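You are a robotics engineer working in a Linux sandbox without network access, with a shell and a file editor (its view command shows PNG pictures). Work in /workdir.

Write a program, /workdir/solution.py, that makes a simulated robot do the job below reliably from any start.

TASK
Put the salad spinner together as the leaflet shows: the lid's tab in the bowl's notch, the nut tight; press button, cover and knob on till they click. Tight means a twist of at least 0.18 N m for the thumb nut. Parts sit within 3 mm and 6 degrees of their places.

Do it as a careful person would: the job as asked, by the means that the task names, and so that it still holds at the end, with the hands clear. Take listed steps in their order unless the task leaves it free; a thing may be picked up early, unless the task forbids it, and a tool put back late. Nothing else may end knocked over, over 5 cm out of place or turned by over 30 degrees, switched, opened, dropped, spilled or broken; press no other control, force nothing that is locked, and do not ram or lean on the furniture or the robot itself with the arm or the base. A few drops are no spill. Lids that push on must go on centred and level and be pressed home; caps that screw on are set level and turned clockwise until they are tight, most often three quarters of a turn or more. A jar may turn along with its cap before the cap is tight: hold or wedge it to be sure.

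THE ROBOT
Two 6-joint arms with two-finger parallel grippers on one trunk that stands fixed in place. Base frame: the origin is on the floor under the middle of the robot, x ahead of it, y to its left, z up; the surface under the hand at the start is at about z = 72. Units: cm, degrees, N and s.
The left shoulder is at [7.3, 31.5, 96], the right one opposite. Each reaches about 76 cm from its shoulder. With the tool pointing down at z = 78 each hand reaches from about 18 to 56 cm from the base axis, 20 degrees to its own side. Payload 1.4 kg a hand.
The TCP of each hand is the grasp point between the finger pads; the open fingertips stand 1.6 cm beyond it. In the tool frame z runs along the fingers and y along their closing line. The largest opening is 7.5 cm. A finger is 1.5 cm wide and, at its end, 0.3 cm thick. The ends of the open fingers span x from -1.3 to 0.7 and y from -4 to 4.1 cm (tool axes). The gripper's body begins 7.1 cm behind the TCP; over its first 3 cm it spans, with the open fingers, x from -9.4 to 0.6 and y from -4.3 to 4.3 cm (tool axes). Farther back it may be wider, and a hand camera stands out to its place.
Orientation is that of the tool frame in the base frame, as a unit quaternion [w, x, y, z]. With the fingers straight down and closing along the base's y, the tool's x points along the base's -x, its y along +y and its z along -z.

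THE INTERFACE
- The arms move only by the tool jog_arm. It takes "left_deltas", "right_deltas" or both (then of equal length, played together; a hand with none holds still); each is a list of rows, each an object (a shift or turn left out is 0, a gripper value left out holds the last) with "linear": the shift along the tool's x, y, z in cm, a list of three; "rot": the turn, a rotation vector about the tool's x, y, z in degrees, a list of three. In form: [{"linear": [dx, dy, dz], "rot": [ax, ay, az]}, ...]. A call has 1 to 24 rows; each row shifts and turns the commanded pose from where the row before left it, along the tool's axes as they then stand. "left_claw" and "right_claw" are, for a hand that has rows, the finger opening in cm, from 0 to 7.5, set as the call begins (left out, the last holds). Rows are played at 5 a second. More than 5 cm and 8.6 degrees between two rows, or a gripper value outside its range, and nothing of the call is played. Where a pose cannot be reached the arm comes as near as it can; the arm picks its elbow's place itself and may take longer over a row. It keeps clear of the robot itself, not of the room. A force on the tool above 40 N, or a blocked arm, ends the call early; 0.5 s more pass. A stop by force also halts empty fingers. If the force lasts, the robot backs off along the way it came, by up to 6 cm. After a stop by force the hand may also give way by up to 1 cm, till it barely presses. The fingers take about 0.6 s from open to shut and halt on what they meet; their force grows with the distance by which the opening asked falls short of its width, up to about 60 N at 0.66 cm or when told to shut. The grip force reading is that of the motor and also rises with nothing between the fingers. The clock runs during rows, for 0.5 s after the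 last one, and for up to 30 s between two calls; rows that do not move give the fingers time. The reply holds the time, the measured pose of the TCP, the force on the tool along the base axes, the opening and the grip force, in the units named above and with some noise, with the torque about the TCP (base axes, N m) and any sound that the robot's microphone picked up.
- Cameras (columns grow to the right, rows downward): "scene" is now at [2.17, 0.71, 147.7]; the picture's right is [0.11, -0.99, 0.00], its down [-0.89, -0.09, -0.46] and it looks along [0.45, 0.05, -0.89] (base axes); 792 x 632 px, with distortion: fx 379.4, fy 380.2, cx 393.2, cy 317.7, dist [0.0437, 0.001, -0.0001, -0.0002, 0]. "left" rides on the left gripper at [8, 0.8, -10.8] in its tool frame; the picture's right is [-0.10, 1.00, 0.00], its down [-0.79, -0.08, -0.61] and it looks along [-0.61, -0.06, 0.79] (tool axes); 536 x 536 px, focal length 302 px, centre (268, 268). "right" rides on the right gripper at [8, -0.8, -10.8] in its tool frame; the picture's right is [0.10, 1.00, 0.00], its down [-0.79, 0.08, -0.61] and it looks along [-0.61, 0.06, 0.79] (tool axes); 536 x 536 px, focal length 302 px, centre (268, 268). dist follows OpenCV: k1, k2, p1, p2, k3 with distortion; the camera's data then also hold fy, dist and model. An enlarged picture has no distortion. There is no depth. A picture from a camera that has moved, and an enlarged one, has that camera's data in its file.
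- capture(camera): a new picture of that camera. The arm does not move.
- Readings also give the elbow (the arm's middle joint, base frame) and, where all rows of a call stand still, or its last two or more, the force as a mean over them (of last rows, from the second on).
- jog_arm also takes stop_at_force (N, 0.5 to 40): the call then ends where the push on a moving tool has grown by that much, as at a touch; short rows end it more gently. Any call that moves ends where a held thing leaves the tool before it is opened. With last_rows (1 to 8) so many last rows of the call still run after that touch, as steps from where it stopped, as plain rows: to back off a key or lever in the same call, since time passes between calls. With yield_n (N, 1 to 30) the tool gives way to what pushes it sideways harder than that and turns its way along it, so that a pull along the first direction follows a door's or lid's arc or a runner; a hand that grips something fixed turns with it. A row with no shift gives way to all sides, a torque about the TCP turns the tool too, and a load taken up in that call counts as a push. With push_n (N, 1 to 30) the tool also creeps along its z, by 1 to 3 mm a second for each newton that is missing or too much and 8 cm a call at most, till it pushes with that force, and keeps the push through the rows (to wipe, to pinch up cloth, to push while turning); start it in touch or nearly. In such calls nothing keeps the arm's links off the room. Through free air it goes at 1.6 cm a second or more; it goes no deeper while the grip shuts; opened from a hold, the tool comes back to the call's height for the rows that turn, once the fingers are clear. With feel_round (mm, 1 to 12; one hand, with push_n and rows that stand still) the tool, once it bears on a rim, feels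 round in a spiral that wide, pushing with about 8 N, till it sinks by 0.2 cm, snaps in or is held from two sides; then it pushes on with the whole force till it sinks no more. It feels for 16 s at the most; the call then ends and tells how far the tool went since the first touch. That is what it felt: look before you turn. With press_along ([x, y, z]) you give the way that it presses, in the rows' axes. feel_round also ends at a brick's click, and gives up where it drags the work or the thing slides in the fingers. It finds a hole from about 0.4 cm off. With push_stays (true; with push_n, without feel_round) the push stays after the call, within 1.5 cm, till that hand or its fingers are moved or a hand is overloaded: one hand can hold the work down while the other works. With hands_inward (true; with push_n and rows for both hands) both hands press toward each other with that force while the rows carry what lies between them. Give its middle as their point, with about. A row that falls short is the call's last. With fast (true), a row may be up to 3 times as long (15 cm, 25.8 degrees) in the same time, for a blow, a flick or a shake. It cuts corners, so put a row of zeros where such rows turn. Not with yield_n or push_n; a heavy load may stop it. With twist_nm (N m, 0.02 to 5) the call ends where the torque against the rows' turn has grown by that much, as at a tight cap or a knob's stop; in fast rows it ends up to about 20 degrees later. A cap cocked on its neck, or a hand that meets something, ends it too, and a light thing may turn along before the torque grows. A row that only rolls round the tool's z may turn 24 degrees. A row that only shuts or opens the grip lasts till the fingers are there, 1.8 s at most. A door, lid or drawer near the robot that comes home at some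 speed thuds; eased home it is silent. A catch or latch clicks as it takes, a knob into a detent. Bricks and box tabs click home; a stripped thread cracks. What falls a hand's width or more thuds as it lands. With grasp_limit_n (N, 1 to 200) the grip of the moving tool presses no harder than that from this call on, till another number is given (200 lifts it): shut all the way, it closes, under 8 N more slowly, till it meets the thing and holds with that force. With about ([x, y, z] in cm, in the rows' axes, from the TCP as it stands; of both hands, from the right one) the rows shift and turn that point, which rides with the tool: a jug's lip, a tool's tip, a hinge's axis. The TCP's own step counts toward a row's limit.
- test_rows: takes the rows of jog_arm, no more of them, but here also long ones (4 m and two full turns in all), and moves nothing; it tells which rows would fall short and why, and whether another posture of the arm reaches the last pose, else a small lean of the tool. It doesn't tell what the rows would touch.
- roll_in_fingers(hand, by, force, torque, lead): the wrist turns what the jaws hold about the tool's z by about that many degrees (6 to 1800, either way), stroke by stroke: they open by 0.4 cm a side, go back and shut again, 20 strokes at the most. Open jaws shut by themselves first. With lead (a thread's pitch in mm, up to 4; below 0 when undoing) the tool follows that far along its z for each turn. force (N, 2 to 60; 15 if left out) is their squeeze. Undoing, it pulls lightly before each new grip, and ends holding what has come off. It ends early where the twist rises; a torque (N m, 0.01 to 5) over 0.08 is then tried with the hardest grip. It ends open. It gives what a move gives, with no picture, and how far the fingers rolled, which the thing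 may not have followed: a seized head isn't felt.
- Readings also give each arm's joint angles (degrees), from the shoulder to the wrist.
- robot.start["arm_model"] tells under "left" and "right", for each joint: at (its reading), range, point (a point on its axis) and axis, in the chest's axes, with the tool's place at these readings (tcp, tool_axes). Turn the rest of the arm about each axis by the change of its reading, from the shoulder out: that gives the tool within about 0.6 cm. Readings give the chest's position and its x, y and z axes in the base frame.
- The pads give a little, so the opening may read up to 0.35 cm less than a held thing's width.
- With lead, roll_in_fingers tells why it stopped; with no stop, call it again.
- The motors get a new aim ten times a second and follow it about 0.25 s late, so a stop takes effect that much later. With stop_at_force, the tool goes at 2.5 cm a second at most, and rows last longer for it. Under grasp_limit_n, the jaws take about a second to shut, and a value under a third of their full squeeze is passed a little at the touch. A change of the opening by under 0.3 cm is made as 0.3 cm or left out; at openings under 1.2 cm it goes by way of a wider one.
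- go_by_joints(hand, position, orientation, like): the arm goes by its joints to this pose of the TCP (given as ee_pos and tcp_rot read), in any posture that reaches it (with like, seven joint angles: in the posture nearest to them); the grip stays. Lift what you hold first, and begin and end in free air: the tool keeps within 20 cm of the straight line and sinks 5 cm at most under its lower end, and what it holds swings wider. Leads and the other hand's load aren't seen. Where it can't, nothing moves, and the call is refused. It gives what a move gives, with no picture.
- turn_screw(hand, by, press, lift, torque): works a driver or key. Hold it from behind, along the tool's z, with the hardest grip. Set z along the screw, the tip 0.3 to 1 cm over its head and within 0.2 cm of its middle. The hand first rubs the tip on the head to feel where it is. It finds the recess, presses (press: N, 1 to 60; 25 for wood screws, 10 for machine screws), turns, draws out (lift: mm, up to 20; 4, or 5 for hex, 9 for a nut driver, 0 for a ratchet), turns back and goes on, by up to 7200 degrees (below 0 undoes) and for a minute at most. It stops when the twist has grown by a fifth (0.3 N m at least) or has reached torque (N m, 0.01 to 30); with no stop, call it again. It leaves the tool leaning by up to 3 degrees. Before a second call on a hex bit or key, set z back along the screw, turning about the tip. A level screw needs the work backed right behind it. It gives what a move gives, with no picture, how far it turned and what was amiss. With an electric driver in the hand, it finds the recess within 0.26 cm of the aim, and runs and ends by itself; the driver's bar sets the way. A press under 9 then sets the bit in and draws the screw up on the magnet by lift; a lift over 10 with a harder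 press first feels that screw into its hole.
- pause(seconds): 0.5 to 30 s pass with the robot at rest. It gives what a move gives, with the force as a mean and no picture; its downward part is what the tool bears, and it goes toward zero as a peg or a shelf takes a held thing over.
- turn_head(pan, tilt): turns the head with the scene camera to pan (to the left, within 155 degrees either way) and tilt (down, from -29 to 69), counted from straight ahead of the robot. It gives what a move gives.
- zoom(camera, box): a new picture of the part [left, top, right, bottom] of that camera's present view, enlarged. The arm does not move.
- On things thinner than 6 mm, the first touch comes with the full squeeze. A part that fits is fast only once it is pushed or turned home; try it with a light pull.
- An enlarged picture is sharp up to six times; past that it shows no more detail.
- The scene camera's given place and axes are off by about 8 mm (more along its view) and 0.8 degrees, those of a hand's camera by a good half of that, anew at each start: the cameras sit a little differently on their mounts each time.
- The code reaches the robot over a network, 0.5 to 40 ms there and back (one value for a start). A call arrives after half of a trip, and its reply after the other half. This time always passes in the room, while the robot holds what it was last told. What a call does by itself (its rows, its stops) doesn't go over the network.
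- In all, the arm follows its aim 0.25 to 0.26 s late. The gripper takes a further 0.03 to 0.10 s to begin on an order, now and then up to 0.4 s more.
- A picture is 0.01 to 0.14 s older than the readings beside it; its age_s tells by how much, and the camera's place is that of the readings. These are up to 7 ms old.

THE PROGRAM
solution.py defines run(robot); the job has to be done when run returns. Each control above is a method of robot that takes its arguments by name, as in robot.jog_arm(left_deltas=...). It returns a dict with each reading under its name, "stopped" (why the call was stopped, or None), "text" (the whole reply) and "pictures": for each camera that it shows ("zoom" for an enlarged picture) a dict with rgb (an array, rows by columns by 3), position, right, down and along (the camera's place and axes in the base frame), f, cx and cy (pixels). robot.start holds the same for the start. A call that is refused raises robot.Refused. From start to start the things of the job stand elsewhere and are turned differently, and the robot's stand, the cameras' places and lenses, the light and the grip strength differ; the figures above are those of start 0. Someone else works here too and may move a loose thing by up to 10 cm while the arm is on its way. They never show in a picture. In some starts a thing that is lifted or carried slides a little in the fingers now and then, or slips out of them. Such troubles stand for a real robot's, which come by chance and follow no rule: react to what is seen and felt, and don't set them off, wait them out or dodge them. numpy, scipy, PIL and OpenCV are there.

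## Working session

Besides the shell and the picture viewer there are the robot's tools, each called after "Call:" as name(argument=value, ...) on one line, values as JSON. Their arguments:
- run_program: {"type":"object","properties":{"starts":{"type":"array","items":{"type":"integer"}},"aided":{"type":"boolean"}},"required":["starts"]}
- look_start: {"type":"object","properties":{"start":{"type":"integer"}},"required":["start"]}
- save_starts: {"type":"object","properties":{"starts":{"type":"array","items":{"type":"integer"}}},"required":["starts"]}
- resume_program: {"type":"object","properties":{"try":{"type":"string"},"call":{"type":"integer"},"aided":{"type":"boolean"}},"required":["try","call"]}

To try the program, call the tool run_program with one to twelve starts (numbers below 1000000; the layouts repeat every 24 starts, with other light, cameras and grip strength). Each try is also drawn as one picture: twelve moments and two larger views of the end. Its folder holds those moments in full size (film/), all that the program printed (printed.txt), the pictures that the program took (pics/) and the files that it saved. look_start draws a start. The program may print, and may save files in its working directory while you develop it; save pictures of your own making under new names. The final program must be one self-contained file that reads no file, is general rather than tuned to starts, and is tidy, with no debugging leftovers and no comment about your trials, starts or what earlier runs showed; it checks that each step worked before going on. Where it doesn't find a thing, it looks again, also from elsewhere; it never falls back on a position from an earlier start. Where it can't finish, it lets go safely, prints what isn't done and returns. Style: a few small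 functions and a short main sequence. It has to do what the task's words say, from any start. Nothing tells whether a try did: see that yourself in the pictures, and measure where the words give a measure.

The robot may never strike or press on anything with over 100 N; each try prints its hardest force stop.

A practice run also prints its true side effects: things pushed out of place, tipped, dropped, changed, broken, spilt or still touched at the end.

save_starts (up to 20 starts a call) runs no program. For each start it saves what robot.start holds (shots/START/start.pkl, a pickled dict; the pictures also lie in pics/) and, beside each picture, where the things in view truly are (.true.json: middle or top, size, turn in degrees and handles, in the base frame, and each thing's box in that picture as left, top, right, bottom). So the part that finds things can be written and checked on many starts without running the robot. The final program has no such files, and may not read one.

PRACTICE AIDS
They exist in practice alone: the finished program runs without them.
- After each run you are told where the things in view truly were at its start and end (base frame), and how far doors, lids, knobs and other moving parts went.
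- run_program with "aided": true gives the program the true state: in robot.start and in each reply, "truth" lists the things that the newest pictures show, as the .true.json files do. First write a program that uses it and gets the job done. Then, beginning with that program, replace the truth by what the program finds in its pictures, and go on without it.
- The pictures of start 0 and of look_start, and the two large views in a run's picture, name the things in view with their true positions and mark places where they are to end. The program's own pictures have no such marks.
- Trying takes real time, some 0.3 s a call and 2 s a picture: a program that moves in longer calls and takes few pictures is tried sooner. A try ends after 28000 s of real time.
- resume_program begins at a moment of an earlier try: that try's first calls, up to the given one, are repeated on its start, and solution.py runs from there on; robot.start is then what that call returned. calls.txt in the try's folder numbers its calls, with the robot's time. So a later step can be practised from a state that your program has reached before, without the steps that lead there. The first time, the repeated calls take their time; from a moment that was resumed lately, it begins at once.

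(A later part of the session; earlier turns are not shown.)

```bash
cd /workdir && cat src/job.py
```

```text
# ---------------------------------------------------------------- measuring with the hand at work

def sight(scene, arm, part, slack):
    """Refine the pose of a loose part with the hand camera. Its twins are told apart only from afar."""
    view, blockers = arm.look(part.points(), slack + 0.5), scene.blockers(part)
    score, T = match(view, part, [part.pose], slack, (slack / 2, 8), blockers, slack > 1)
    dbg('  sight', part.name, score, dbg_pose(T), twist(part.pose, part.twin(T, part.pose)))
    dbg_view('sight %s: %.2f' % (part.name, score), view, [(part.shape, T)], blockers)
    if score < 0.45:
        raise Mishap('it is not where it was')
    before, part.pose = part.pose, part.twin(T, part.pose)
    if np.linalg.norm(twist(before, part.pose)[3:]) > 10 * slack:
        raise Mishap('it lies otherwise than it seemed')


def gauge(scene, arm, view, wide):
    """Measure how a small part sits in the fingers."""
    part = arm.load
    guess = part.pose = arm.pose @ arm.held
    blockers = scene.blockers(part)
    score, T = fit(view, part.shape, guess, blockers, (6, 3, 1.5), (0.05, 2))
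    if wide or score < 0.85 * arm.clarity:
        guesses = [guess @ turn(z=a) for a in (range(-12, 13, 6) if part.period else [0])]
        score, T = max((score, T), match(view, part, guesses, 0.8, (0.4, 8), blockers, False), key=first)
        arm.clarity = score if wide else max(score, 0.93 * arm.clarity)
    dbg('  held', score, twist(guess, part.twin(T, guess)), 'opening', arm.opening)
    dbg_view('load %s: %.2f' % (part.name, score), view, [(part.shape, T)], blockers, only=wide or score < 0.45)
    if score < 0.45:
        raise Mishap('it has slipped')
    part.pose = part.twin(T, guess)
    arm.held = inv(arm.pose) @ part.pose


def watch_big(scene, arm, wide):
    """Measure a big part in the hand with the scene camera."""
    part, guess = arm.load, arm.pose @ arm.held
    view, blockers = scene.head.look(apply(guess, part.shape.points), 1.5), [arm.blocker(0.5)]
    score, T = fit(view, part.shape, guess, blockers, (20, 12, 6, 3, 1.8), (0.5, 2))
    if wide or score < 0.85 * arm.clarity:
        score, T = max((score, T), match(view, part, [guess], 2.5, (1.0, 6), blockers, False), key=first)
        arm.clarity = score
    T = part.twin(T, guess)
    dbg('  watch', part.name, score, dbg_pose(T), twist(guess, T))
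    dbg_view('watch %s: %.2f' % (part.name, score), view, [(part.shape, T)], blockers)
    if score < 0.4:
        raise Mishap('it has slipped')
    arm.pin(pose(guess[:3, 3]), pose(T[:3, 3]))
    arm.held = inv(arm.pose) @ T


def watch_small(scene, arm, wide):
    """Measure the hand against the lid, and the part in the hand, in one picture."""
    part, crank = arm.load, scene.crank
    part.pose = arm.pose @ arm.held
    view = scene.register(arm, part, wide)
    if not wide:
        gauge(scene, arm, view, False)
    elif part.mate == crank.name:
        score, T = fit(view, crank.shape, crank.pose, scene.blockers(crank), (12, 6, 3, 1.5), (0.2, 3))
        dbg('  mate', score, twist(crank.pose, T))
        crank.pose = T if score > 0.45 else crank.pose
    dbg_view('held %s' % part.name, view, [(part.shape, arm.pose @ arm.held)] + scene.blockers(part)[:-1], [arm.blocker()])


def watch(scene, move, wide=False):
    """Where the held part is from its seat, in the arm's axes."""
    arm = move.arm
    if not move.gripping():
        raise Mishap('it has slipped out')
    (watch_big if arm.load.big else watch_small)(scene, arm, wide)
    arm.load.pose = arm.pose @ arm.held
    move.goal = scene.seat(arm.load, move.goal)
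    return -arm.error(move.goal @ inv(arm.held), arm.held[:3, 3])


def inspect(scene, part, arm, seat):
    """Whether the part sits on its seat, as the scene camera shows a big one and the hand camera a small one."""
    part.pose = seat
    view = scene.head.look(part.points(), 1.5) if part.big else scene.register(arm, part, False)
    places, blockers = [seat @ T for T in (TIPPED if part is scene.crank else [turn()])], scene.blockers(part)
    score, T = match(view, part, places, 1.0, (0.5, 5), blockers, part.big)
    part.pose = min(places, key=lambda place: astray(T, place)[2])
    dbg('  INSPECT', part.name, score, dbg_pose(T), astray(T, part.pose), 'yaw', wrap(yaw_of(inv(seat) @ T), part.period or 1))
    dbg_view('inspect %s: %.2f' % (part.name, score), view, [(part.shape, T)], blockers)
    dbg_truth(part.name)
    limits = (0.6, 0.15, 0.8) if part.big else (0.3, 0.25, 8)
    part.placed = bool(score > 0.4 and np.all(astray(T, part.pose) < limits))
    if not part.placed:
        part.pose = T
    elif part.name in ('small gear', 'large gear'):
        part.pose = part.pose @ turn(z=wrap(yaw_of(inv(part.pose) @ T), part.period))
    return part.placed


# ---------------------------------------------------------------- taking and setting down

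def take(scene, part, move):
    """Come down on the part, looking again at each stage, grip it and lift it."""
    arm = move.arm
    arm.grip(7.5)
    scene.travel(arm, rise(6) @ part.pose @ move.grip)
    sight(scene, arm, part, 2.5)
    arm.grip(move.width + 1.8)
    arm.go(rise(2.5) @ part.pose @ move.grip)
    sight(scene, arm, part, 0.8)
    arm.settle(rise(2.0) @ part.pose @ move.grip, [0.2, 0.15, 0.5, 2, 2, 2], tries=3)
    arm.slide(rise(0.3) @ part.pose @ move.grip)
    sight(scene, arm, part, 0.4)
    arm.settle(part.pose @ move.grip, [0.15, 0.12, 0.1, 2.5, 2.5, 2.5], tries=4)
    dbg('  at grip', arm.error(part.pose @ move.grip))
    arm.relax()
    arm.grip(0)
    dbg('  gripped', arm.opening, 'want', move.width, arm.error(part.pose @ move.grip))
    if not move.gripping():
        part.shun_width(move.width)
        raise Mishap('the fingers missed it')
    arm.move, arm.load, arm.held, arm.clicked, move.start = move, part, inv(arm.pose) @ part.pose, False, part.pose
    (arm.go if move.start[2, 3] < 78 else arm.slide)(rise(4) @ arm.pose)
    if not part.big:
        gauge(scene, arm, arm.look(apply(arm.pose @ arm.held, part.shape.points), 1.1), True)


def lay(scene, arm, goal):
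    """Set the held part down on the table."""
    scene.travel(arm, rise(2.5) @ goal @ inv(arm.held))
    arm.touch_down(rise(-2.5) @ goal @ inv(arm.held))
    arm.load.pose = arm.pose @ arm.held
    dbg('  laid', dbg_pose(arm.load.pose), 'lowest', arm.load.points()[:, 2].min())
    arm.let_go(1.2)


def put_back(scene, arm):
    """Set down what the hand holds, unless that has slipped out or is fast on the spinner."""
    part, move = arm.load, arm.move
    # Fingers that have just lost a part may be closing on the shaft under it.
    arm.grip(0)
    offset = astray(arm.pose @ arm.held, move.goal)
    part.fast = arm.clicked or part.name == 'nut' and np.all(offset < (0.4, 0.3, 10))
    if part.fast or not move.gripping():
        return arm.let_go(1.2)
    if offset[0] < 1.5:
        arm.slide(rise(4) @ arm.pose, free=False)
    arm.unpin()
    lay(scene, arm, move.start if move.start[2, 3] < 78 else resting(part, turn(), *scene.spots(part)[0][:2], BOARD))


def clear_hands(scene):
    """Empty both hands and park them."""
    for arm in scene.arms * 3:
        try:
            if arm.load and arm.shut:
                put_back(scene, arm)
            elif arm.load or arm.shut:
                arm.let_go(1.2)
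            if not arm.parked:
                scene.park(arm)
        except Mishap as mishap:
            print('While clearing the hands:', mishap)
            dbg('  MISHAP clearing', str(mishap))


# ---------------------------------------------------------------- putting a part on

CLICKING = ('button', 'cover', 'knob')
# Where to aim next if a part does not go on: cm inward, cm aside, and the turn as a multiple of its play.
AIMS = [(0, 0, 0), (0.06, 0, 0), (0.03, 0.04, 1), (0.03, -0.04, -1), (0.15, 0, 2), (-0.06, 0, -2), (0.06, 0.08, 0),
        (0.06, -0.08, 0), (0.25, 0, 3), (0, 0, -3)]


def over(move, height, outward=0.0, aside=0.0, spin=0.0):
    """The tool pose that holds the part over its seat, with the elbow as it will be at the seat."""
    arm, point = move.arm, move.arm.held[:3, 3]
    q = np.clip(arm.joints(move.goal @ turn(z=spin) @ inv(arm.held)), STEADY, HIGH)
    if tilt(arm.place(q) @ arm.held) > 10:
        raise Mishap('it has turned too far in the fingers')
    T = arm.place(arm.lifted(q, point, height))
    return pose(move.goal[:3, 3] + rot([0, 0, q[0]]) @ [outward, aside, height] - apply(T, point)) @ T


def align(scene, move, height, tolerance, inward, aside, spin):
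    """Hold the part where the shoulder's arc will bring it down on its place. Gives how far it is over the height."""
    arm, part, point = move.arm, move.arm.load, move.arm.held[:3, 3]
    # A hand that leans outward slides outward as it bears down, so it starts a little inward.
    lean = np.clip((arm.pose[:3, 2] @ arm.radial())[0] / 0.3, 0, 1)
    slant, play = 1.2 if part.shape.radius > 4 else 2.5, np.clip(2 * part.play, 0.6, 1.2) if part.period else 8
    limits = np.array([max(tolerance, 0.08 * lean), tolerance, max(tolerance, 0.2), slant, slant, play])
    arm.slide(over(move, height + 0.55, spin=spin), point, free=False)
    slope = np.divide(*arm.jacobian(point)[[0, 2], 1])
    for step in range(10):
        watch(scene, move)
        target = over(move, height + 0.35, 0.35 * slope - 0.04 * lean - inward, aside, spin)
        miss = arm.error(target, point)
        miss[0] -= slope * miss[2]
        dbg('  align', -miss)
        off = np.abs(miss) > 1.3 * limits
        # Only the jerky joints can take out a tilt, so the position must give way for that.
        leeway = 0.25 if step < 6 and off[3:5].any() else 0
        if not off.any() or not arm.nudge(target, np.maximum(limits, leeway), point):
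            break
    if np.linalg.norm(miss[:2]) > tolerance + 0.6:
        raise Mishap('the hand cannot hold it over its place')
    return 0.35 - miss[2]


def sink(scene, move, height):
    """Lower the part to this height over its seat, if it goes easily. Gives where it then is."""
    arm, point = move.arm, move.arm.held[:3, 3]
    for _ in range(4):
        outward, _, excess = -arm.error(over(move, height), point)[:3]
        if excess > 0.1 and move.gripping():
            # A part that is held up slides outward; once past its place, it is eased off and drawn back.
            way = (0.05, -outward) if outward > 0.25 else (-min(excess + 0.1, 1), 0)
            arm.step(arm.lifted(arm.q, point, *way) - arm.q, free=False)
    return watch(scene, move)


def enter(scene, move, height, tolerance):
    """Sink the part well past the height where it meets its mate."""
    arm, past, shim = move.arm, max(height - 0.75, move.arm.load.drop), move.arm.shim
    for inward, aside, spin in AIMS:
        gap = align(scene, move, height, tolerance, inward, aside, spin * arm.load.play)
        arm.peck(gap, gap + min(0.4, height - past), arm.held[:3, 3])
        after = sink(scene, move, past)
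        if past + 0.2 <= after[2] < height - 0.3:
            after = sink(scene, move, past)
        dbg('  PECK', arm.load.name, height, 'to', after)
        if after[2] < past + 0.2 and np.linalg.norm(after[:2]) < tolerance + 0.35:
            return
        if abs(yaw_of(arm.shim @ inv(shim))) > 8:
            raise Mishap('it drags the spinner round')
    raise Mishap('it would not go on')


def press(arm):
    """Bear down on the held part, harder and harder, till it clicks."""
    rest = arm.q
    for force in range(3, 31, 3):
        if not arm.clicked:
            arm.send(arm.bearing(rest, force, arm.held[:3, 3]))
            dbg('  press', force, DBG['moves'][-1]['ft_force'], DBG['moves'][-1]['moment'], 'dq', arm.q - rest)
    arm.send(arm.bearing(rest, 2, arm.held[:3, 3]))
    if not arm.clicked:
        raise Mishap('it did not click')


def drop_in(scene, arm, basket, seat):
    """Let go of the basket and see that it stays down.

    The outer finger leans on the bowl's rim and, wedged there, would lift both: so the hand is first turned inward."""
    arm.loosen(0.4)
    tip, low = apply(arm.pose, TIP), arm.pose
    for _ in range(3):
        before, low = low, nudged(low, np.r_[0, 0, 0, 8 * unit(np.cross(UP, seat[:3, 3] - tip))], tip)
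        for target in (before, low, rise(2.5) @ low):
            arm.slide(target, TIP, free=False)
        view = scene.head.look(basket.points(), 2)
        score, T = match(view, basket, [seat, basket.pose], 1.5, (0.5, 5), [arm.blocker(0.5)], False)
        dbg('  DROP', score, (T - seat)[:3, 3], tilt(T))
        dbg_view('drop: %.2f' % score, view, [(basket.shape, T)], [arm.blocker(0.5)])
        if astray(T, seat)[1] < 0.45:
            return


def put(scene, part, move):
    """Bring the held part down on its seat, let go, and see that it sits right."""
    arm, height = move.arm, part.gates[0][0]
    scene.travel(arm, over(move, height + 1.5))
    watch(scene, move, wide=True)
    arm.settle(over(move, height + 1.2), (0.3, 0.3, 0.4, 0.6, 0.6, 0.6), arm.held[:3, 3], 3)
    for gate in part.gates:
        enter(scene, move, *gate)
    sink(scene, move, part.drop - 0.3)
    dbg('  down', -arm.error(move.goal @ inv(arm.held), arm.held[:3, 3]))
    dbg_checkpoint(scene, 'down ' + part.name, move)
    if part.name in CLICKING:
        press(arm)
    part.fast = arm.clicked or part.name == 'nut'
    if part.name == 'basket':
        drop_in(scene, arm, part, move.goal)
    else:
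        arm.let_go(1.0)
    if part.big:
        scene.park(arm)
    if not inspect(scene, part, arm, move.goal):
        raise Mishap('it does not sit right')


def recheck(scene, part):
    """Whether a part that has come to lie at its seat is on after all."""
    seat, arm = scene.seat(part, part.pose), scene.arms[int(scene.bowl.pose[1, 3] < 0)]
    if np.any(astray(part.pose, seat) > (1.2, 1.5, 25)) or part.name in CLICKING and not part.fast:
        return False
    if part.fast:
        part.pose, part.placed = seat, True
        return True
    if not part.big:
        scene.travel(arm, hand_pose(scene.lid.pose[:3, 3] + (-2, 0, 10), -35 * SIDE[arm.side], 35))
        scene.register(arm, part, True)
    return inspect(scene, part, arm, seat)


def better_stand(scene):
    """A pose for the spinner, if it has come far round or the hands would hardly reach the cover's seat."""
    lid, cover = scene.lid, scene.parts['cover']

    def effort(T):
        hands = T @ pose(cover.seat) @ cover.grips[0]
        return 0 if cover.placed else min(awkwardness(arm, hands).min() for arm in scene.arms)

    goals = [(pose(lid.pose[:3, 3] - (back, 0, 0)) @ turn(z=scene.facing + a), back / 2 + abs(a) / 25)
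             for back in (0, 2, 4) for a in range(-15, 16, 5)]
    goal = min(goals, key=lambda item: effort(item[0]) + item[1])[0]
    needed = effort(lid.pose) > max(3.2, effort(goal) + 1) or abs(wrap(yaw_of(lid.pose) - scene.facing)) > 22
    dbg('  swivel', needed, effort(lid.pose), effort(goal), dbg_pose(goal))
    return goal if needed else None


def swivel(scene, goal):
    """Slide the spinner to this pose by the boss on its lid. Gives whether a hand could get at that."""
    lid, planner = scene.lid, scene.planner(scene.lid, [goal])
    planner.ranks = np.where(planner.widths > 2, 0, np.inf)
    move = planner.direct(lid.pose)
    if not move:
        return False
    arm, way = move.arm, twist(lid.pose, goal)
    dbg('  swivel', arm.side, move.cost, move.grip[:3, 3], arm.joints(lid.pose @ move.grip))
    arm.grip(move.width + 1.8)
    scene.travel(arm, rise(6) @ lid.pose @ move.grip)
    for height in (2.5, 0.3):
        scene.register(arm, lid, True)
        arm.slide(rise(height) @ lid.pose @ move.grip)
    scene.register(arm, lid, True)
    arm.settle(lid.pose @ move.grip, [0.15, 0.12, 0.15, 2.5, 2.5, 2.5], tries=4)
    arm.relax()
    arm.grip(0)
    dbg('  gripped', arm.opening, 'want', move.width, arm.error(lid.pose @ move.grip))
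    if move.gripping():
        path = arm.joints(np.array([nudged(arm.pose, way * share, lid.pose[:3, 3]) for share in np.linspace(0, 1, 9)]))
        for q in path[1:]:
            arm.send(arm.bearing(q, 3, TIP, path[-1] - path[0]))
            dbg('  slid', arm.q - q, DBG['moves'][-1]['ft_force'])
    arm.let_go(1.2)
    return True


def mount(scene, part):
    """One go at getting the part onto its seat. Gives whether it is on."""
    scene.refind(part)
    stand = better_stand(scene) if scene.lid.placed else None
    if stand is not None and swivel(scene, stand) or recheck(scene, part):
        return part.placed
    clear_hands(scene)
    move = scene.plan(part)
    try:
        take(scene, part, move)
        dbg_checkpoint(scene, 'held ' + part.name, move)
        if move.home:
            put(scene, part, move)
        else:
            lay(scene, move.arm, move.goal)
    except Mishap:
        part.shun(move.grip)
        raise
    return part.placed


# ---------------------------------------------------------------- tightening the nut

# The reading of the torque includes up to 0.2 N m of the joints' friction.
TIGHT = 0.42


def see_nut(scene, arm, nut, view):
    """Find the nut on the axle, and take the hand's bearings from it. Gives how far it has still to go down."""
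    score, T = match(view, nut, [nut.pose], 1.0, (0.5, 0.5), [arm.blocker()])
    dbg('  nut', score, (T - nut.pose)[:3, 3], 'height', T[2, 3] - scene.seats(nut)[0][2, 3] + THREAD)
    dbg_view('nut: %.2f' % score, view, [(nut.shape, T)], [arm.blocker()])
    if score < 0.5:
        raise Mishap('it is out of sight')
    nut.pose = pose([*nut.pose[:2, 3], T[2, 3]])
    arm.pin(pose(T[:3, 3]), nut.pose)
    return T[2, 3] - scene.seats(nut)[0][2, 3] + THREAD


def stroke(scene, arm, helper, nut):
    """Turn the open hand back, grip the nut and turn it. Gives whether it got tight."""
    path = arm.arc(apply(nut.pose, 0.85 * UP))
    arm.go(*map(arm.place, path[:np.abs(path - arm.q)[:, 5].argmin() + 1:9][::-1]))
    see_nut(scene, arm, nut, arm.look(nut.points(), 1.5))
    path = arm.arc(apply(nut.pose, 0.85 * UP))
    arm.settle(arm.place(path[0]), (0.2, 0.12, 0.2, 3, 3, 3), TIP, 4)
    arm.relax()
    dbg('     at', len(path), arm.error(arm.place(path[0]), TIP)[:3], 'shim', apply(arm.shim, nut.pose[:3, 3]) - nut.pose[:3, 3])
    if np.abs(arm.error(arm.place(path[0]), TIP)[:3]).max() > 0.35:
        return False
    arm.grip(0, 200)
    tight = 2.2 < arm.opening < 2.62 and arm.screw(path, TIGHT, helper)
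    dbg_truth('nut', 'bowl', 'crank arm')
    arm.relax()
    arm.grip(4.2)
    return tight


def hold_down(scene, arm):
    """Bear on the lid with the shut fingers, clear of the button, so that the bowl stays where it is."""
    spot = hand_pose(apply(scene.lid.pose, (-7.2, -3.2, 0)), -75, 55) @ pose(-TIP)
    arm.grip(0)
    scene.travel(arm, rise(6) @ spot)
    scene.register(arm, scene.lid, True)
    arm.slide(rise(1.2) @ spot, TIP)
    arm.touch_down(rise(-1.5) @ spot)
    rest = arm.q
    dbg('  touched', arm.error(spot, TIP))
    for force in (5, 10, 15):
        arm.send(arm.bearing(rest, force, TIP))
        dbg('  hold', force, DBG['moves'][-1]['ft_force'], arm.error(spot, TIP))


def tighten(scene, nut):
    """Turn the nut till the twist stops it; at the next go, see that it is down. Gives whether it is."""
    helper, arm = scene.arms
    if not nut.tight:
        hold_down(scene, helper)
    path = arm.arc(apply(nut.pose, 3.5 * UP))
    arm.grip(4.2)
    scene.travel(arm, arm.place(path[len(path) // 2]))
    scene.register(arm, nut, True)
    height = see_nut(scene, arm, nut, scene.register(arm, nut, False))
    if nut.tight:
        nut.tight = height < 0.15
        return nut.tight
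    arm.slide(rise(-2.65) @ arm.pose, TIP)
    nut.tight = any(stroke(scene, arm, helper, nut) for _ in range(40))
    return False


# ---------------------------------------------------------------- the job

def persist(scene, step, thing):
    """Repeat a step till it is done, with the hands cleared after each go."""
    for _ in range(10):
        done = False
        try:
            scene.track()
            done = step(scene, thing)
        except Mishap as mishap:
            print('The %s: %s. Trying again.' % (thing.name, mishap))
            dbg('  MISHAP', thing.name, str(mishap))
        clear_hands(scene)
        if done:
            return
    raise Failure('no way was found to %s the %s' % (step.__name__, thing.name))


def assemble(scene):
    for part in scene.parts.values():
        if not part.placed:
            persist(scene, mount, part)
            dbg_checkpoint(scene, part.name)
        if part.name in ON_LID:
            scene.lid.shape = Shape(*scene.lid.shape.lofts, *[piece + part.seat for piece in part.shape.lofts])
        if part.name == 'nut' and not part.tight:
            persist(scene, tighten, part)
            dbg_checkpoint(scene, 'tight')


def report(scene):
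    left = [part.name for part in scene.parts.values() if not part.placed]
    if not scene.parts['nut'].tight:
        left.append('tightening the nut')
    print('Not done: ' + ', '.join(left) if left else 'The spinner is together.')


def run(robot):
    scene = Scene(robot)
    try:
        scene.survey()
        for arm in scene.arms:
            persist(scene, calibrate, arm)
        dbg_checkpoint(scene, 'survey')
        assemble(scene)
    except (Failure, Mishap, robot.Refused) as trouble:
        print('Stopped:', trouble)
        dbg('  STOPPED', str(trouble))
        clear_hands(scene)
    report(scene)
```

```bash
cd /workdir && cat src/arm.py src/plan.py
```

```text
# ---------------------------------------------------------------- cameras and arms

class Mishap(Exception):
    """A step went wrong and may be tried again."""


class Failure(Exception):
    """The job cannot go on."""


class Camera:
    def __init__(self, robot, name, picture):
        self.robot, self.name = robot, name
        self.f, self.centre = picture['f'], np.array([picture['cx'], picture['cy']])
        self.size = np.array(picture['rgb'].shape[1::-1])

    def look(self, place, points, margin):
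        """The view from this pose, enlarged on the points with a margin in cm."""
        points = np.reshape(apply(inv(place), points), (-1, 3))
        depth = np.maximum(points[:, 2:], 3)
        uv, pad = points[:, :2] / depth * self.f + self.centre, margin * self.f / depth
        low, high = np.clip((uv - pad).min(0), 0, self.size), np.clip((uv + pad).max(0), 0, self.size)
        half = self.size * np.clip(((high - low) / self.size).max(), 1 / 6, 0.99) / 2
        middle = np.clip((low + high) / 2, half, self.size - half)
        box = [int(round(v)) for v in np.r_[middle - half, middle + half]]
        return View(self.robot.zoom(camera=self.name, box=box)['pictures']['zoom'], place)


class Head:
    """The scene camera, turned to the table once and for all. Its frame, made level, is the world's."""

    def __init__(self, robot):
        robot.turn_head(pan=0, tilt=57)
        picture = robot.capture(camera='scene')['pictures']['scene']
        self.camera, self.pose = Camera(robot, 'scene', picture), camera_pose(picture)

    def look(self, points, margin):
        return self.camera.look(self.pose, points, margin)


class Arm:
    """One arm. It learns how its joints' readings are off, and by how much friction leaves them behind their aims.

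    offsets, shim: the lasting and the local correction of its readings; lens: its camera's pose in the tool frame;
    load, held: the part in its fingers, and that part's pose in the tool frame."""
    JERK = np.array([0.25, 0.15, 0.3, 0.15, 0.12, 0.12])
    DOUBT = np.diag(np.square([1.5, 1.0, 1.5, 3.0, 2.5, 2.0, 1.5, 1.5, 0.6]))
    STIFFNESS = np.array([80.0, 80.0, 80.0, 10.0, 10.0, 10.0])
    SUBSETS = [np.array([(k >> j) & 1 for j in range(6)], bool) for k in range(1, 64)]

    def __init__(self, robot, side):
        self.robot, self.side, self.name = robot, side, side + ' arm'
        self.camera = Camera(robot, side, robot.start['pictures'][side])
        self.offsets, self.doubt, self.shim, self.learnt = np.zeros(9), self.DOUBT, np.eye(4), np.zeros((2, 6))
        self.move, self.load, self.held, self.clarity, self.clicked = None, None, None, 0.0, False
        self.shut = self.parked = False
        self.read(robot.start)
        self.aim = self.pose
        self.lens = inv(self.pose) @ camera_pose(robot.start['pictures'][side])

    # ------------------------------------------------------------ where it is

    def place(self, q):
        return self.shim @ pose(self.offsets[6:]) @ forward(self.side, q + self.offsets[:6])

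    def joints(self, T):
        return inverse(self.side, pose(-self.offsets[6:]) @ inv(self.shim) @ T) - self.offsets[:6]

    def within(self, T, elbow):
        """The pose, drawn in toward the shoulder till the elbow is bent this far."""
        inward = unit(np.r_[[6, 30 * SIDE[self.side]] - T[:2, 3], 0])
        poses = np.array([pose(way * inward) @ T for way in np.arange(0, 20, 0.5)])
        return poses[np.argmax(self.joints(poses)[:, 2] >= elbow)]

    def radial(self):
        """Turns the arm's axes (outward, sideways, up) into those of the base."""
        return rot([0, 0, self.q[0]])

    def jacobian(self, point=(0, 0, 0), q=None):
        """Shift of a tool point, and turn, per degree of each joint, in the arm's axes."""
        q = self.q if q is None else q
        slopes = np.array([twist(self.place(q), self.place(q + 0.1 * e), point) * 10 for e in np.eye(6)])
        return (slopes.reshape(6, 2, 3) @ rot([0, 0, q[0]])).reshape(6, 6).T

    def error(self, target, point=(0, 0, 0)):
        """The way to the target for a tool point, in the arm's axes."""
        return (twist(self.pose, target, point).reshape(2, 3) @ self.radial()).ravel()

    def read(self, reply):
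        """The joint angles are rounded; the reading of the tool's position refines them."""
        a, s = reply[self.side + '_joint angles'], SIDE[self.side]
        q = np.array([-s * a[0], a[1], a[3] - 90, a[4] - 90, s * (a[5] - 90), s * a[6]])
        p = forward(self.side, q)[:3, 3]
        J = np.array([forward(self.side, q + 0.1 * e)[:3, 3] - p for e in np.eye(6)]).T * 10
        self.q = q + J.T @ np.linalg.solve(J @ J.T + 0.1 * np.eye(3), reply[self.side + '_ee_pos'] - p)
        self.pose = self.place(self.q)
        self.opening, self.torque = reply[self.side + '_grip_width'], reply[self.side + '_moment'][2]
        self.clicked |= 'snap' in reply.get('heard', '')

    def learn(self, seen, known):
        """Correct the offsets from a thing of known pose as the hand camera shows it, but for its turn."""
        relative = inv(self.pose) @ seen
        self.unpin()
        seen = self.pose @ relative
        J = np.c_[np.kron(np.eye(2), self.radial()) @ self.jacobian(relative[:3, 3]), np.eye(6)[:, :3]][:5]
        error = np.r_[known[:3, 3] - seen[:3, 3], np.degrees(np.cross(seen[:3, 2], known[:3, 2]))[:2]]
        self.doubt = self.doubt + np.diag(np.square([0.15] * 6 + [0.05] * 3))
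        gain = self.doubt @ J.T @ np.linalg.inv(J @ self.doubt @ J.T + np.diag(np.square([0.1, 0.1, 0.1, 0.2, 0.2])))
        self.offsets += gain @ error
        self.doubt -= gain @ J @ self.doubt
        self.pose = self.place(self.q)
        self.pin(self.pose @ relative, known @ turn(z=yaw_of(inv(known) @ self.pose @ relative)))
        dbg('   learn', self.side, 'error', error, 'offsets', self.offsets)

    def pin(self, seen, known):
        """Shift the arm's idea of its pose so that, hereabouts, what it sees agrees with what is known."""
        self.shim = known @ inv(seen) @ self.shim
        self.pose = self.place(self.q)

    def unpin(self):
        self.pin(self.shim, np.eye(4))

    def look(self, points, margin):
        return self.camera.look(self.pose @ self.lens, points, margin)

    def blocker(self, margin=0.08):
        return Hand(self.opening, margin), self.pose

    # ------------------------------------------------------------ orders to the motors

    def finish(self, reply):
        self.read(reply)
        self.parked = False
        dbg_reply(self, reply)
        if reply['stopped']:
            self.aim = forward(self.side, self.q)
            raise Mishap('the %s %s' % (self.name, reply['stopped']))

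    def send(self, q):
        """Aim the joints at these angles in one hop."""
        q, s = np.clip(q, LOW, HIGH), SIDE[self.side]
        T = forward(self.side, q)
        quaternion = np.roll(Rotation.from_matrix(T[:3, :3]).as_quat(), 1)
        posture = np.array([-s * q[0], q[1], 0, q[2] + 90, q[3] + 90, s * q[4] + 90, s * q[5]])
        try:
            reply = self.robot.go_by_joints(hand=self.side, position=T[:3, 3].tolist(),
                                            orientation=quaternion.tolist(), like=posture.tolist())
        except self.robot.Refused:
            dbg('   REFUSED', q)
            return self.play([q])
        self.aim = T
        self.finish(reply)

    def play(self, aims, **stops):
        """Pass smoothly through the joint aims."""
        rows = []
        for q in aims:
            T = forward(self.side, q)
            step = inv(self.aim) @ T
            shift, spin = step[:3, 3], rotvec(step)
            n = int(max(np.linalg.norm(shift) / 4.5, np.linalg.norm(spin) / 8)) + 1
            for k in range(n):
                rows.append({'linear': (rot(-spin * k / n) @ shift / n).tolist(), 'rot': (spin / n).tolist()})
            self.aim = T
        for k in range(0, len(rows), 24):
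            self.finish(self.robot.jog_arm(**{self.side + '_deltas': rows[k:k + 24]}, **stops))

    def grip(self, opening, force=40):
        rows = [{'linear': [0, 0, 0]}] * (4 if opening else 7)
        orders = {self.side + '_deltas': rows, self.side + '_claw': float(min(opening, 7.5))}
        self.shut = not opening
        self.finish(self.robot.jog_arm(grasp_limit_n=force, **orders))

    # ------------------------------------------------------------ moving against friction

    def lags(self, q=None):
        """How far rising and falling joints stay behind their aims."""
        shoulder = max((self.q if q is None else q)[1], 0)
        return self.learnt + [[0.3, 0.55 + 0.02 * shoulder, 0.85, 1.1, 0.9, 0.8],
                              [-0.3, -0.95 - 0.027 * shoulder, -1.15, -1.15, -0.9, -0.8]]

    def lead(self, motion, q=None):
        """The lag to expect in joints that move by this much; a joint at rest is aimed at mid-play."""
        rising, falling = self.lags(q)
        return (rising + falling) / 2 + np.clip(motion / 0.03, -1, 1) * (rising - falling) / 2

    def note_lag(self, aim, motion, went):
        """Learn from where the joints came to rest: one that did not stir needs more."""
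        stuck = went * np.sign(motion) < 0.04
        for way, known, learnt in zip((1, -1), self.lags(), self.learnt):
            excess = aim - self.q - known
            change = np.where(stuck, way * np.clip(way * excess + 0.06, 0.06, 0.3), np.clip(0.5 * excess, -0.6, 0.6))
            learnt += change * (way * motion > 0.02)
        self.learnt = np.clip(self.learnt, -1.5, 1.5)

    def relax(self):
        self.send(self.q + self.lead(np.zeros(6)))

    def step(self, motion, free=True):
        """Move the joints by a little. Their lag is learnt only in free air."""
        before, aim = self.q, self.q + motion + self.lead(motion)
        self.send(aim)
        if free:
            self.note_lag(aim, motion, self.q - before)
        dbg('      step', motion, 'went', self.q - before, 'lag', aim - self.q, level=2)

    def nudge(self, target, tolerance, point=(0, 0, 0), free=True):
        """One step toward the target by the steadiest joints that will do. Gives whether any was worth while."""
        error, J = self.error(target, point) / tolerance, self.jacobian(point) / np.reshape(tolerance, (6, 1))
        choices = []
        for use in self.SUBSETS:
            motion = np.zeros(6)
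            motion[use] = np.linalg.solve(J[:, use].T @ J[:, use] + 0.02 * np.eye(use.sum()), J[:, use].T @ error)
            if not use[2] or self.q[2] + motion[2] > min(self.q[2], -58):
                choices.append((np.sum((J @ motion - error) ** 2) + np.sum((J * self.JERK * use) ** 2), motion))
        cost, motion = min(choices, key=first)
        if cost < error @ error - 0.3:
            self.step(motion, free)
        return cost < error @ error - 0.3

    def settle(self, target, tolerance, point=(0, 0, 0), tries=6):
        """Bring a tool point within the tolerance (arm's axes) of the target."""
        for _ in range(tries):
            if np.any(np.abs(self.error(target, point)) > tolerance):
                self.nudge(target, tolerance, point)

    def slide(self, target, point=(0, 0, 0), free=True):
        """To the target along a straight line, piece by piece."""
        start, way = self.pose, twist(self.pose, target, point)
        n = int(np.linalg.norm(way[:3]) / 1.5) + 1
        for k in range(1, n + 1):
            self.nudge(nudged(start, way * k / n, apply(start, point)), (0.1, 0.1, 0.2, 1.5, 1.5, 1.5), point, free)

    def touch_down(self, target):
        """Straight down toward the target, till something bears the load."""
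        reach = 0.6
        while reach < 1.3 and self.pose[2, 3] > target[2, 3]:
            height = self.pose[2, 3]
            self.nudge(rise(height - reach - target[2, 3]) @ target, (0.2, 0.2, 0.1, 2, 2, 2), free=False)
            reach = 0.6 if height - self.pose[2, 3] > 0.25 else reach + 0.4

    def lifted(self, q, point, height, outward=0.0):
        """The joint angles that raise a tool point by the shoulder and the wrist's pitch alone."""
        goal = apply(self.place(q), point) + rot([0, 0, q[0]]) @ [outward, 0, height]
        for _ in range(3):
            way = (goal - apply(self.place(q), point)) @ rot([0, 0, q[0]])
            q = q + np.eye(6)[:, [1, 3]] @ np.linalg.solve(self.jacobian(point, q)[np.ix_([0, 2], [1, 3])], way[[0, 2]])
        return q

    def peck(self, gap, depth, point):
        """Down by the shoulder alone, whose arc is sure. If held up past the gap, sweep outward."""
        start, aim = apply(self.pose, point)[2], self.q + self.lead(np.eye(6)[1])
        rising, falling = self.lags()
        aim[1] += 0.5 * gap
        for _ in range(7):
            aim[1] += 0.3
            self.send(aim)
            sunk = start - apply(self.pose, point)[2]
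            dbg('      peck', sunk, 'lag', aim - self.q, level=2)
            if sunk > depth:
                break
            if sunk > gap - 0.15 and aim[1] - self.q[1] > rising[1] + 0.45:
                aim[3] = min(aim[3], self.q[3] + falling[3]) - 0.25

    def loosen(self, spread):
        self.relax()
        self.grip(self.opening + spread)
        self.held = self.load = None

    def let_go(self, spread):
        """Open the fingers by this much and draw them off upward."""
        self.loosen(spread)
        self.slide(rise(2.5) @ self.pose, free=False)

    def bearing(self, q, force, point, motion=None):
        """The aim so far past these joint angles that a tool point bears down with the force."""
        torques = -self.jacobian(point, q)[2] * np.degrees(0.01) * force
        lead = self.lead(torques * [0, 1, 1, 1, 0, 0] if motion is None else motion, q)
        return q + lead + np.degrees(torques / self.STIFFNESS)

    def screw(self, path, torque, helper):
        """Follow the path, bearing down lightly: smoothly till the twist grows, then step by step up to the torque.

        A stop slackens both arms, so the helping one gets its aim anew. Gives whether the torque was reached."""
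        aims = [self.bearing(q, 6, TIP, motion / 10) for q, motion in zip(path, np.gradient(path, axis=0))]
        self.send(aims[0])
        try:
            self.play(aims[1:], twist_nm=0.15)
        except Mishap:
            helper.send(inverse(helper.side, helper.aim))
            for aim in aims[np.abs(path - self.q)[:, 5].argmin():]:
                self.send(aim)
                dbg('     turn', self.q[5], self.opening, 'M', self.torque)
                if self.torque > torque:
                    break
        return self.torque > torque

    def arc(self, centre):
        """The joint angles that take the leaning right hand clockwise about its fingertips, in small even steps."""
        path = self.joints(np.array([hand_pose(centre, a, 45) @ pose(-TIP) for a in np.arange(90, -12, -0.5)]))
        path = path[((path > STEADY + 10) & (path < HIGH - 10)).all(1)]
        if len(path) < 40:
            raise Mishap('it is out of reach')
        length = np.cumsum(np.abs(np.diff(path, axis=0, prepend=path[:1]) / [4, 4, 2.4, 4, 4, 4]).max(1))
        return path[np.unique(length.astype(int), return_index=True)[1]]

    def go(self, *targets):
        """Through the poses in turn, by joint steps of some 3 cm."""
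        q, aims, motion = self.q, [], np.zeros(6)
        short = twist(self.place(np.clip(self.joints(targets[-1]), LOW, HIGH)), targets[-1])
        if np.linalg.norm(short[:3]) > 4 or np.linalg.norm(short[3:]) > 20:
            raise Mishap('the %s cannot reach there' % self.name)
        for T in targets:
            goal = np.clip(self.joints(T), LOW, HIGH)
            way = twist(self.place(q), self.place(goal))
            length = max(np.linalg.norm(way[:3]), np.linalg.norm(way[3:]) / 2.2)
            if length > 0.05:
                n, motion = int(length / 3) + 2, goal - q
                shares = (1 - np.cos(np.arange(1, n + 1) * np.pi / n)) / 4 + np.arange(1, n + 1) / n / 2
                aims += [q + motion * share + self.lead(motion, q + motion * share) for share in shares]
                q = goal
        if aims:
            self.play(aims[:-1])
            self.send(aims[-1])
            self.learnt = self.learnt * 0.5
            motion = motion * (np.abs(motion) > 1.5)
            self.note_lag(aims[-1], motion, motion)


# ---------------------------------------------------------------- choosing how to take a part

def solids(things):
    """Each loft of the (shape, pose, wall) things as a box with round corners; with a wall, as a tube."""
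    frames, sizes = [], []
    for shape, T, wall in things:
        for points in (piece.reshape(-1, 3) for piece in shape.lofts):
            middle, half = (points.max(0) + points.min(0)) / 2, np.ptp(points, axis=0) / 2
            corner = (half[:2].sum() - np.abs(points - middle)[:, :2].sum(1).max()) / (2 - np.sqrt(2))
            frames.append(inv(T @ pose(middle)))
            sizes.append([*half, min(corner, *half[:2]), wall or 99])
    return np.array(frames), np.array(sizes)


@functools.cache
def hand_points(opening):
    """Points on the hand, its wrist's motor and its camera's line of sight, each with the room it needs."""
    shares = np.r_[0:2:0.2, 2:3.01:0.125]
    rings = np.array([np.interp(shares, range(4), column) for column in FINGER.reshape(4, -1).T]).T.reshape(-1, 4, 3)
    one = np.concatenate([np.linspace(rings[:, a], rings[:, b], 4) for a, b in ((0, 1), (3, 2))]).reshape(-1, 3)
    one = np.c_[one + [0, opening / 2, 0], 0.1 + 0.1 * np.maximum(-one[:, 2], 0)]
    body = [[x, y, z, 1.5] for x in (-9.4, -6, -2.7, 0.6) for y in (-4.3, -1.5, 1.5, 4.3) for z in (-7.5, -11, -15)]
    camera = [[8.5, 0, -11.4, 3.1], [4, 0, -10.5, 2.0], *([8 * s, 0, -10.8 * s, 0.2] for s in (0.35, 0.5, 0.65, 0.8))]
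    wrist = [[x - 4.4, y, -16.6, 4.0] for x, y in circle(6.3, 12)[3:10]]
    return np.concatenate([one, one * [1, -1, 1, 1], body, camera, wrist])


def room(T, hand, obstacles, floor):
    """How far the hand, in this pose, stays clear of the obstacles and of the floor."""
    points, need = apply(T, hand[:, :3]), hand[:, 3]
    frames, sizes = obstacles
    near = np.linalg.norm(frames[:, :3] @ T[:, 3], axis=1) < np.linalg.norm(sizes[:, :3], axis=1) + 24
    frames, sizes = frames[near], sizes[near, None]
    d = np.abs(points @ frames[:, :3, :3].transpose(0, 2, 1) + frames[:, None, :3, 3]) - sizes[..., :3]
    flat = d[..., :2] + sizes[..., 3:4]
    side = np.linalg.norm(np.maximum(flat, 0), axis=2) + np.minimum(flat.max(2), 0) - sizes[..., 3]
    side = np.maximum(side, -side - sizes[..., 4])
    distance = np.hypot(np.maximum(side, 0), np.maximum(d[..., 2], 0)) + np.minimum(np.maximum(side, d[..., 2]), 0)
    ground = points[:, 2] - np.where(need > 1.4, BOARD, floor)
    return (np.minimum(distance.min(0, initial=99), ground) - need).min()


def awkwardness(arm, T):
    """What it costs to hold the tool in these poses; endless near the joints' limits."""
    q, slope = arm.joints(T), T[..., 2, 2]
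    cost = (q[..., 4] / 45) ** 2 + (q[..., 5] / 65) ** 2 + (np.maximum(-30 - q[..., 2], 0) / 9) ** 2
    cost = cost + 9 * np.maximum(0.8 + slope, 0) ** 2
    return np.where(((q > LOW + 6) & (q < HIGH - 6)).all(-1) & (slope < -0.3), cost, np.inf)


def screening(T, eye, point):
    """What it costs that the wrist, in these tool poses, stands between the eye and the point."""
    wrist = T[..., :3, :3] @ [-4.4, 0, -14] + T[..., :3, 3]
    return (np.maximum(15 - np.linalg.norm(np.cross(wrist - eye, unit(point - eye)), axis=-1), 0) / 5) ** 2


def cheapest(costs, limit):
    """The indices of the costs under the limit, cheapest first."""
    under = np.nonzero(costs < limit)
    return np.transpose(under)[np.argsort(costs[under])]


def free_spots(view, part, others):
    """For either side and the middle, a place near the robot where the table looks bare and even."""
    spots, reach = [], part.shape.radius + 1.5
    disc = np.concatenate([np.c_[circle(r, 30), np.zeros(30)] for r in np.linspace(0.3, reach, 8)])
    for wish in ((35, 25), (35, 0), (35, -25)):
        places = np.mgrid[-5:13:1.5, -13:13.1:1.5, :1].reshape(3, -1).T + [*wish, BOARD]
        colours = np.log(view.sample(view.project(places[:, None] + disc)[0]) + 10)
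        colours -= 0.7 * colours.mean(2, keepdims=True)
        uneven = np.linalg.norm(colours - np.median(colours, axis=1, keepdims=True), axis=2).max(1)
        gaps = [np.linalg.norm((places - other.middle())[:, :2], axis=1) - other.shape.radius for other in others]
        costs = 30 * np.maximum(uneven - 0.1, 0) + np.linalg.norm(places[:, :2] - wish, axis=1) / 8
        costs += np.maximum(reach + 5 - np.min(gaps, axis=0), 0) / 2
        spots.append((costs.min(), places[costs.argmin()]))
    return [spot for cost, spot in spots if cost < max(3, min(spots, key=first)[0] + 0.5)]


class Move:
    """A way to take a part from its start to a goal: to its seat if it goes home, else to a spot on the table."""

    def __init__(self, cost, arm, grip, width, start, goal, home):
        self.cost, self.arm, self.grip, self.width = cost, arm, grip, width
        self.start, self.goal, self.home = start, goal, home

    def gripping(self):
        return max(self.width - 0.6, 0.1) < self.arm.opening < self.width + 0.6


class Planner:
    """Chooses the least awkward way to move a part, with room for the hand at both ends."""

    def __init__(self, arms, part, seats, obstacles, eye):
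        self.arms, self.part, self.seats, self.obstacles = arms, part, np.array(seats), obstacles
        self.grips, self.widths, self.ranks = part.grips
        self.around, self.known = solids(obstacles), {}
        hands = self.seats[:, None] @ self.grips
        self.seating = 1.6 * self.holding(hands)
        if part.name == 'basket':
            self.seating += screening(hands, eye, apply(seats[0], part.shape.middle))
        if not part.big and part.name != 'cover':
            # The hand camera of a hand that leans far sees the lid too much from the side.
            self.seating += (np.maximum(139 - tilt(hands), 0) / 7) ** 2
        self.plenty = 7 + min(self.seating.min(), 20)

    def holding(self, poses):
        return np.array([awkwardness(arm, poses) for arm in self.arms])

    def squeeze(self, T, opening, things, floor):
        """What it costs that the hand has little room; it may brush a thing only as a last resort."""
        gap = room(T, hand_points(min(opening, 7.5)), things, floor)
        return np.inf if gap < -0.4 else 8 - 20 * gap if gap < 0 else 3 * max(0.15 - gap, 0)

    def taking(self, start):
        """The squeeze, by grip, of taking the part from this pose."""
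        things = solids(self.obstacles + [(self.part.shape, start, None)] * (self.part.name != 'basket'))
        on_edge = min(abs(tilt(start) - flat) for flat in (0, 180, *self.part.lying)) > 4
        floor = min(apply(start, self.part.shape.points)[:, 2].min() + 0.6 * on_edge, BOARD + 2)
        return lambda k: self.squeeze(start @ self.grips[k], self.widths[k] + 1.4, things, floor)

    def leaving(self, a, k):
        """The cost of the best seat for this arm and grip, and that seat."""
        best = np.inf, None
        for s, in cheapest(self.seating[a, :, k], self.seating[a, :, k].min() + 1):
            T = rise(self.part.drop) @ self.seats[s] @ self.grips[k]
            key = (np.round(T, 2) + 0.0).tobytes(), self.widths[k]
            if key not in self.known and self.part.name != 'basket':
                self.known[key] = self.squeeze(T, self.widths[k] + 0.7, self.around, TABLE)
            best = min(best, (self.seating[a, s, k] + self.known.get(key, 0), self.seats[s]), key=first)
        return best

    def direct(self, start, limit=np.inf):
        """The best move from the start to a seat, or None if it would cost more than the limit."""
        costs, taking, best = self.holding(start @ self.grips) + self.ranks, self.taking(start), None
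        bounds = costs + self.seating.min(1)
        for a, k in cheapest(bounds, limit):
            if bounds[a, k] >= limit:
                break
            cost, seat = self.leaving(a, k)
            if cost + costs[a, k] < limit and (cost := cost + costs[a, k] + taking(k)) < limit:
                limit, best = cost, Move(cost, self.arms[a], self.grips[k], self.widths[k], start, seat, True)
        return best

    def toppling(self, start, turns):
        """The tilts at which the part, let go so turned, comes to rest, and what that costs."""
        part, tilts = self.part, tilt(turns)
        rests = np.where((tilts < 45) | (part.name == 'crank'), 0, part.lying[0])
        slack = abs(tilts - np.where(rests, np.maximum(rests, 85), 0))
        costs = np.minimum((slack / 14) ** 2, 0.5 + slack / 12)
        costs[slack >= np.where(rests, 21, SWAY.get(part.name, 21))] = np.inf
        # A part is laid on its side only on its way to standing upright.
        costs[self.upright(start) & (rests > 0)] = np.inf
        return rests, costs

    def upright(self, T):
        return tilt(T) < (100 if self.part.name == 'cover' else 45)

    def remaining(self, start, goal, rest, spot, limit):
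        """What is left to do once the part, let go in the goal's pose, has settled at this tilt."""
        settled = pose(R=rot(unit(np.cross(UP, goal[:3, 2])) * (rest - tilt(goal)))) @ goal
        later = self.direct(resting(self.part, settled, *spot, BOARD), min(limit, self.plenty))
        # With no way home from there, upright is best, and next to it lying with the top toward the robot.
        return later.cost if later else self.plenty + rest / 60 * (2 + goal[0, 2]) + 6 * self.upright(start)

    def detour(self, start, spots, limit):
        """The best move to one of the spots, counting what is left to do from there."""
        part, taking, best, seen = self.part, self.taking(start), None, set()
        costs = self.holding(start @ self.grips) + self.ranks
        for k in np.nonzero(costs.min(0) < limit)[0]:
            costs[:, k] += taking(k)
        usable = np.nonzero(costs.min(0) < limit)[0]
        hands = np.array([hand_pose(spot + 2 * UP, heading, lean)
                          for spot in spots for heading in ROUND for lean in range(-50, 51, 10)])
        turns = hands[:, None, :3, :3] @ self.grips[usable, :3, :3].transpose(0, 2, 1)
        rests, toppling = self.toppling(start, turns)
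        bounds = costs[:, None, usable] + self.holding(hands)[..., None] + 1.5 + toppling
        ahead = np.where(rests[..., None], turns[..., 2], turns[..., 0])
        headings = np.degrees(np.arctan2(ahead[..., 1], ahead[..., 0]))
        kinds = np.round(headings % np.where(rests, 360, part.period or 1) / 20)
        for a, h, u in cheapest(bounds, limit):
            spot, k = hands[h, :2, 3], usable[u]
            kind = *spot, rests[h, u], kinds[h, u]
            if bounds[a, h, u] >= limit or kind in seen:
                continue
            goal = resting(part, pose(R=turns[h, u]), *spot, BOARD)
            cost = bounds[a, h, u] + self.squeeze(goal @ self.grips[k], self.widths[k] + 1.2, self.around, BOARD)
            if cost < limit:
                seen.add(kind)
                cost += self.remaining(start, goal, rests[h, u], spot, limit - cost)
            if cost < limit:
                limit, best = cost, Move(cost, self.arms[a], self.grips[k], self.widths[k], start, goal, False)
        return best
```

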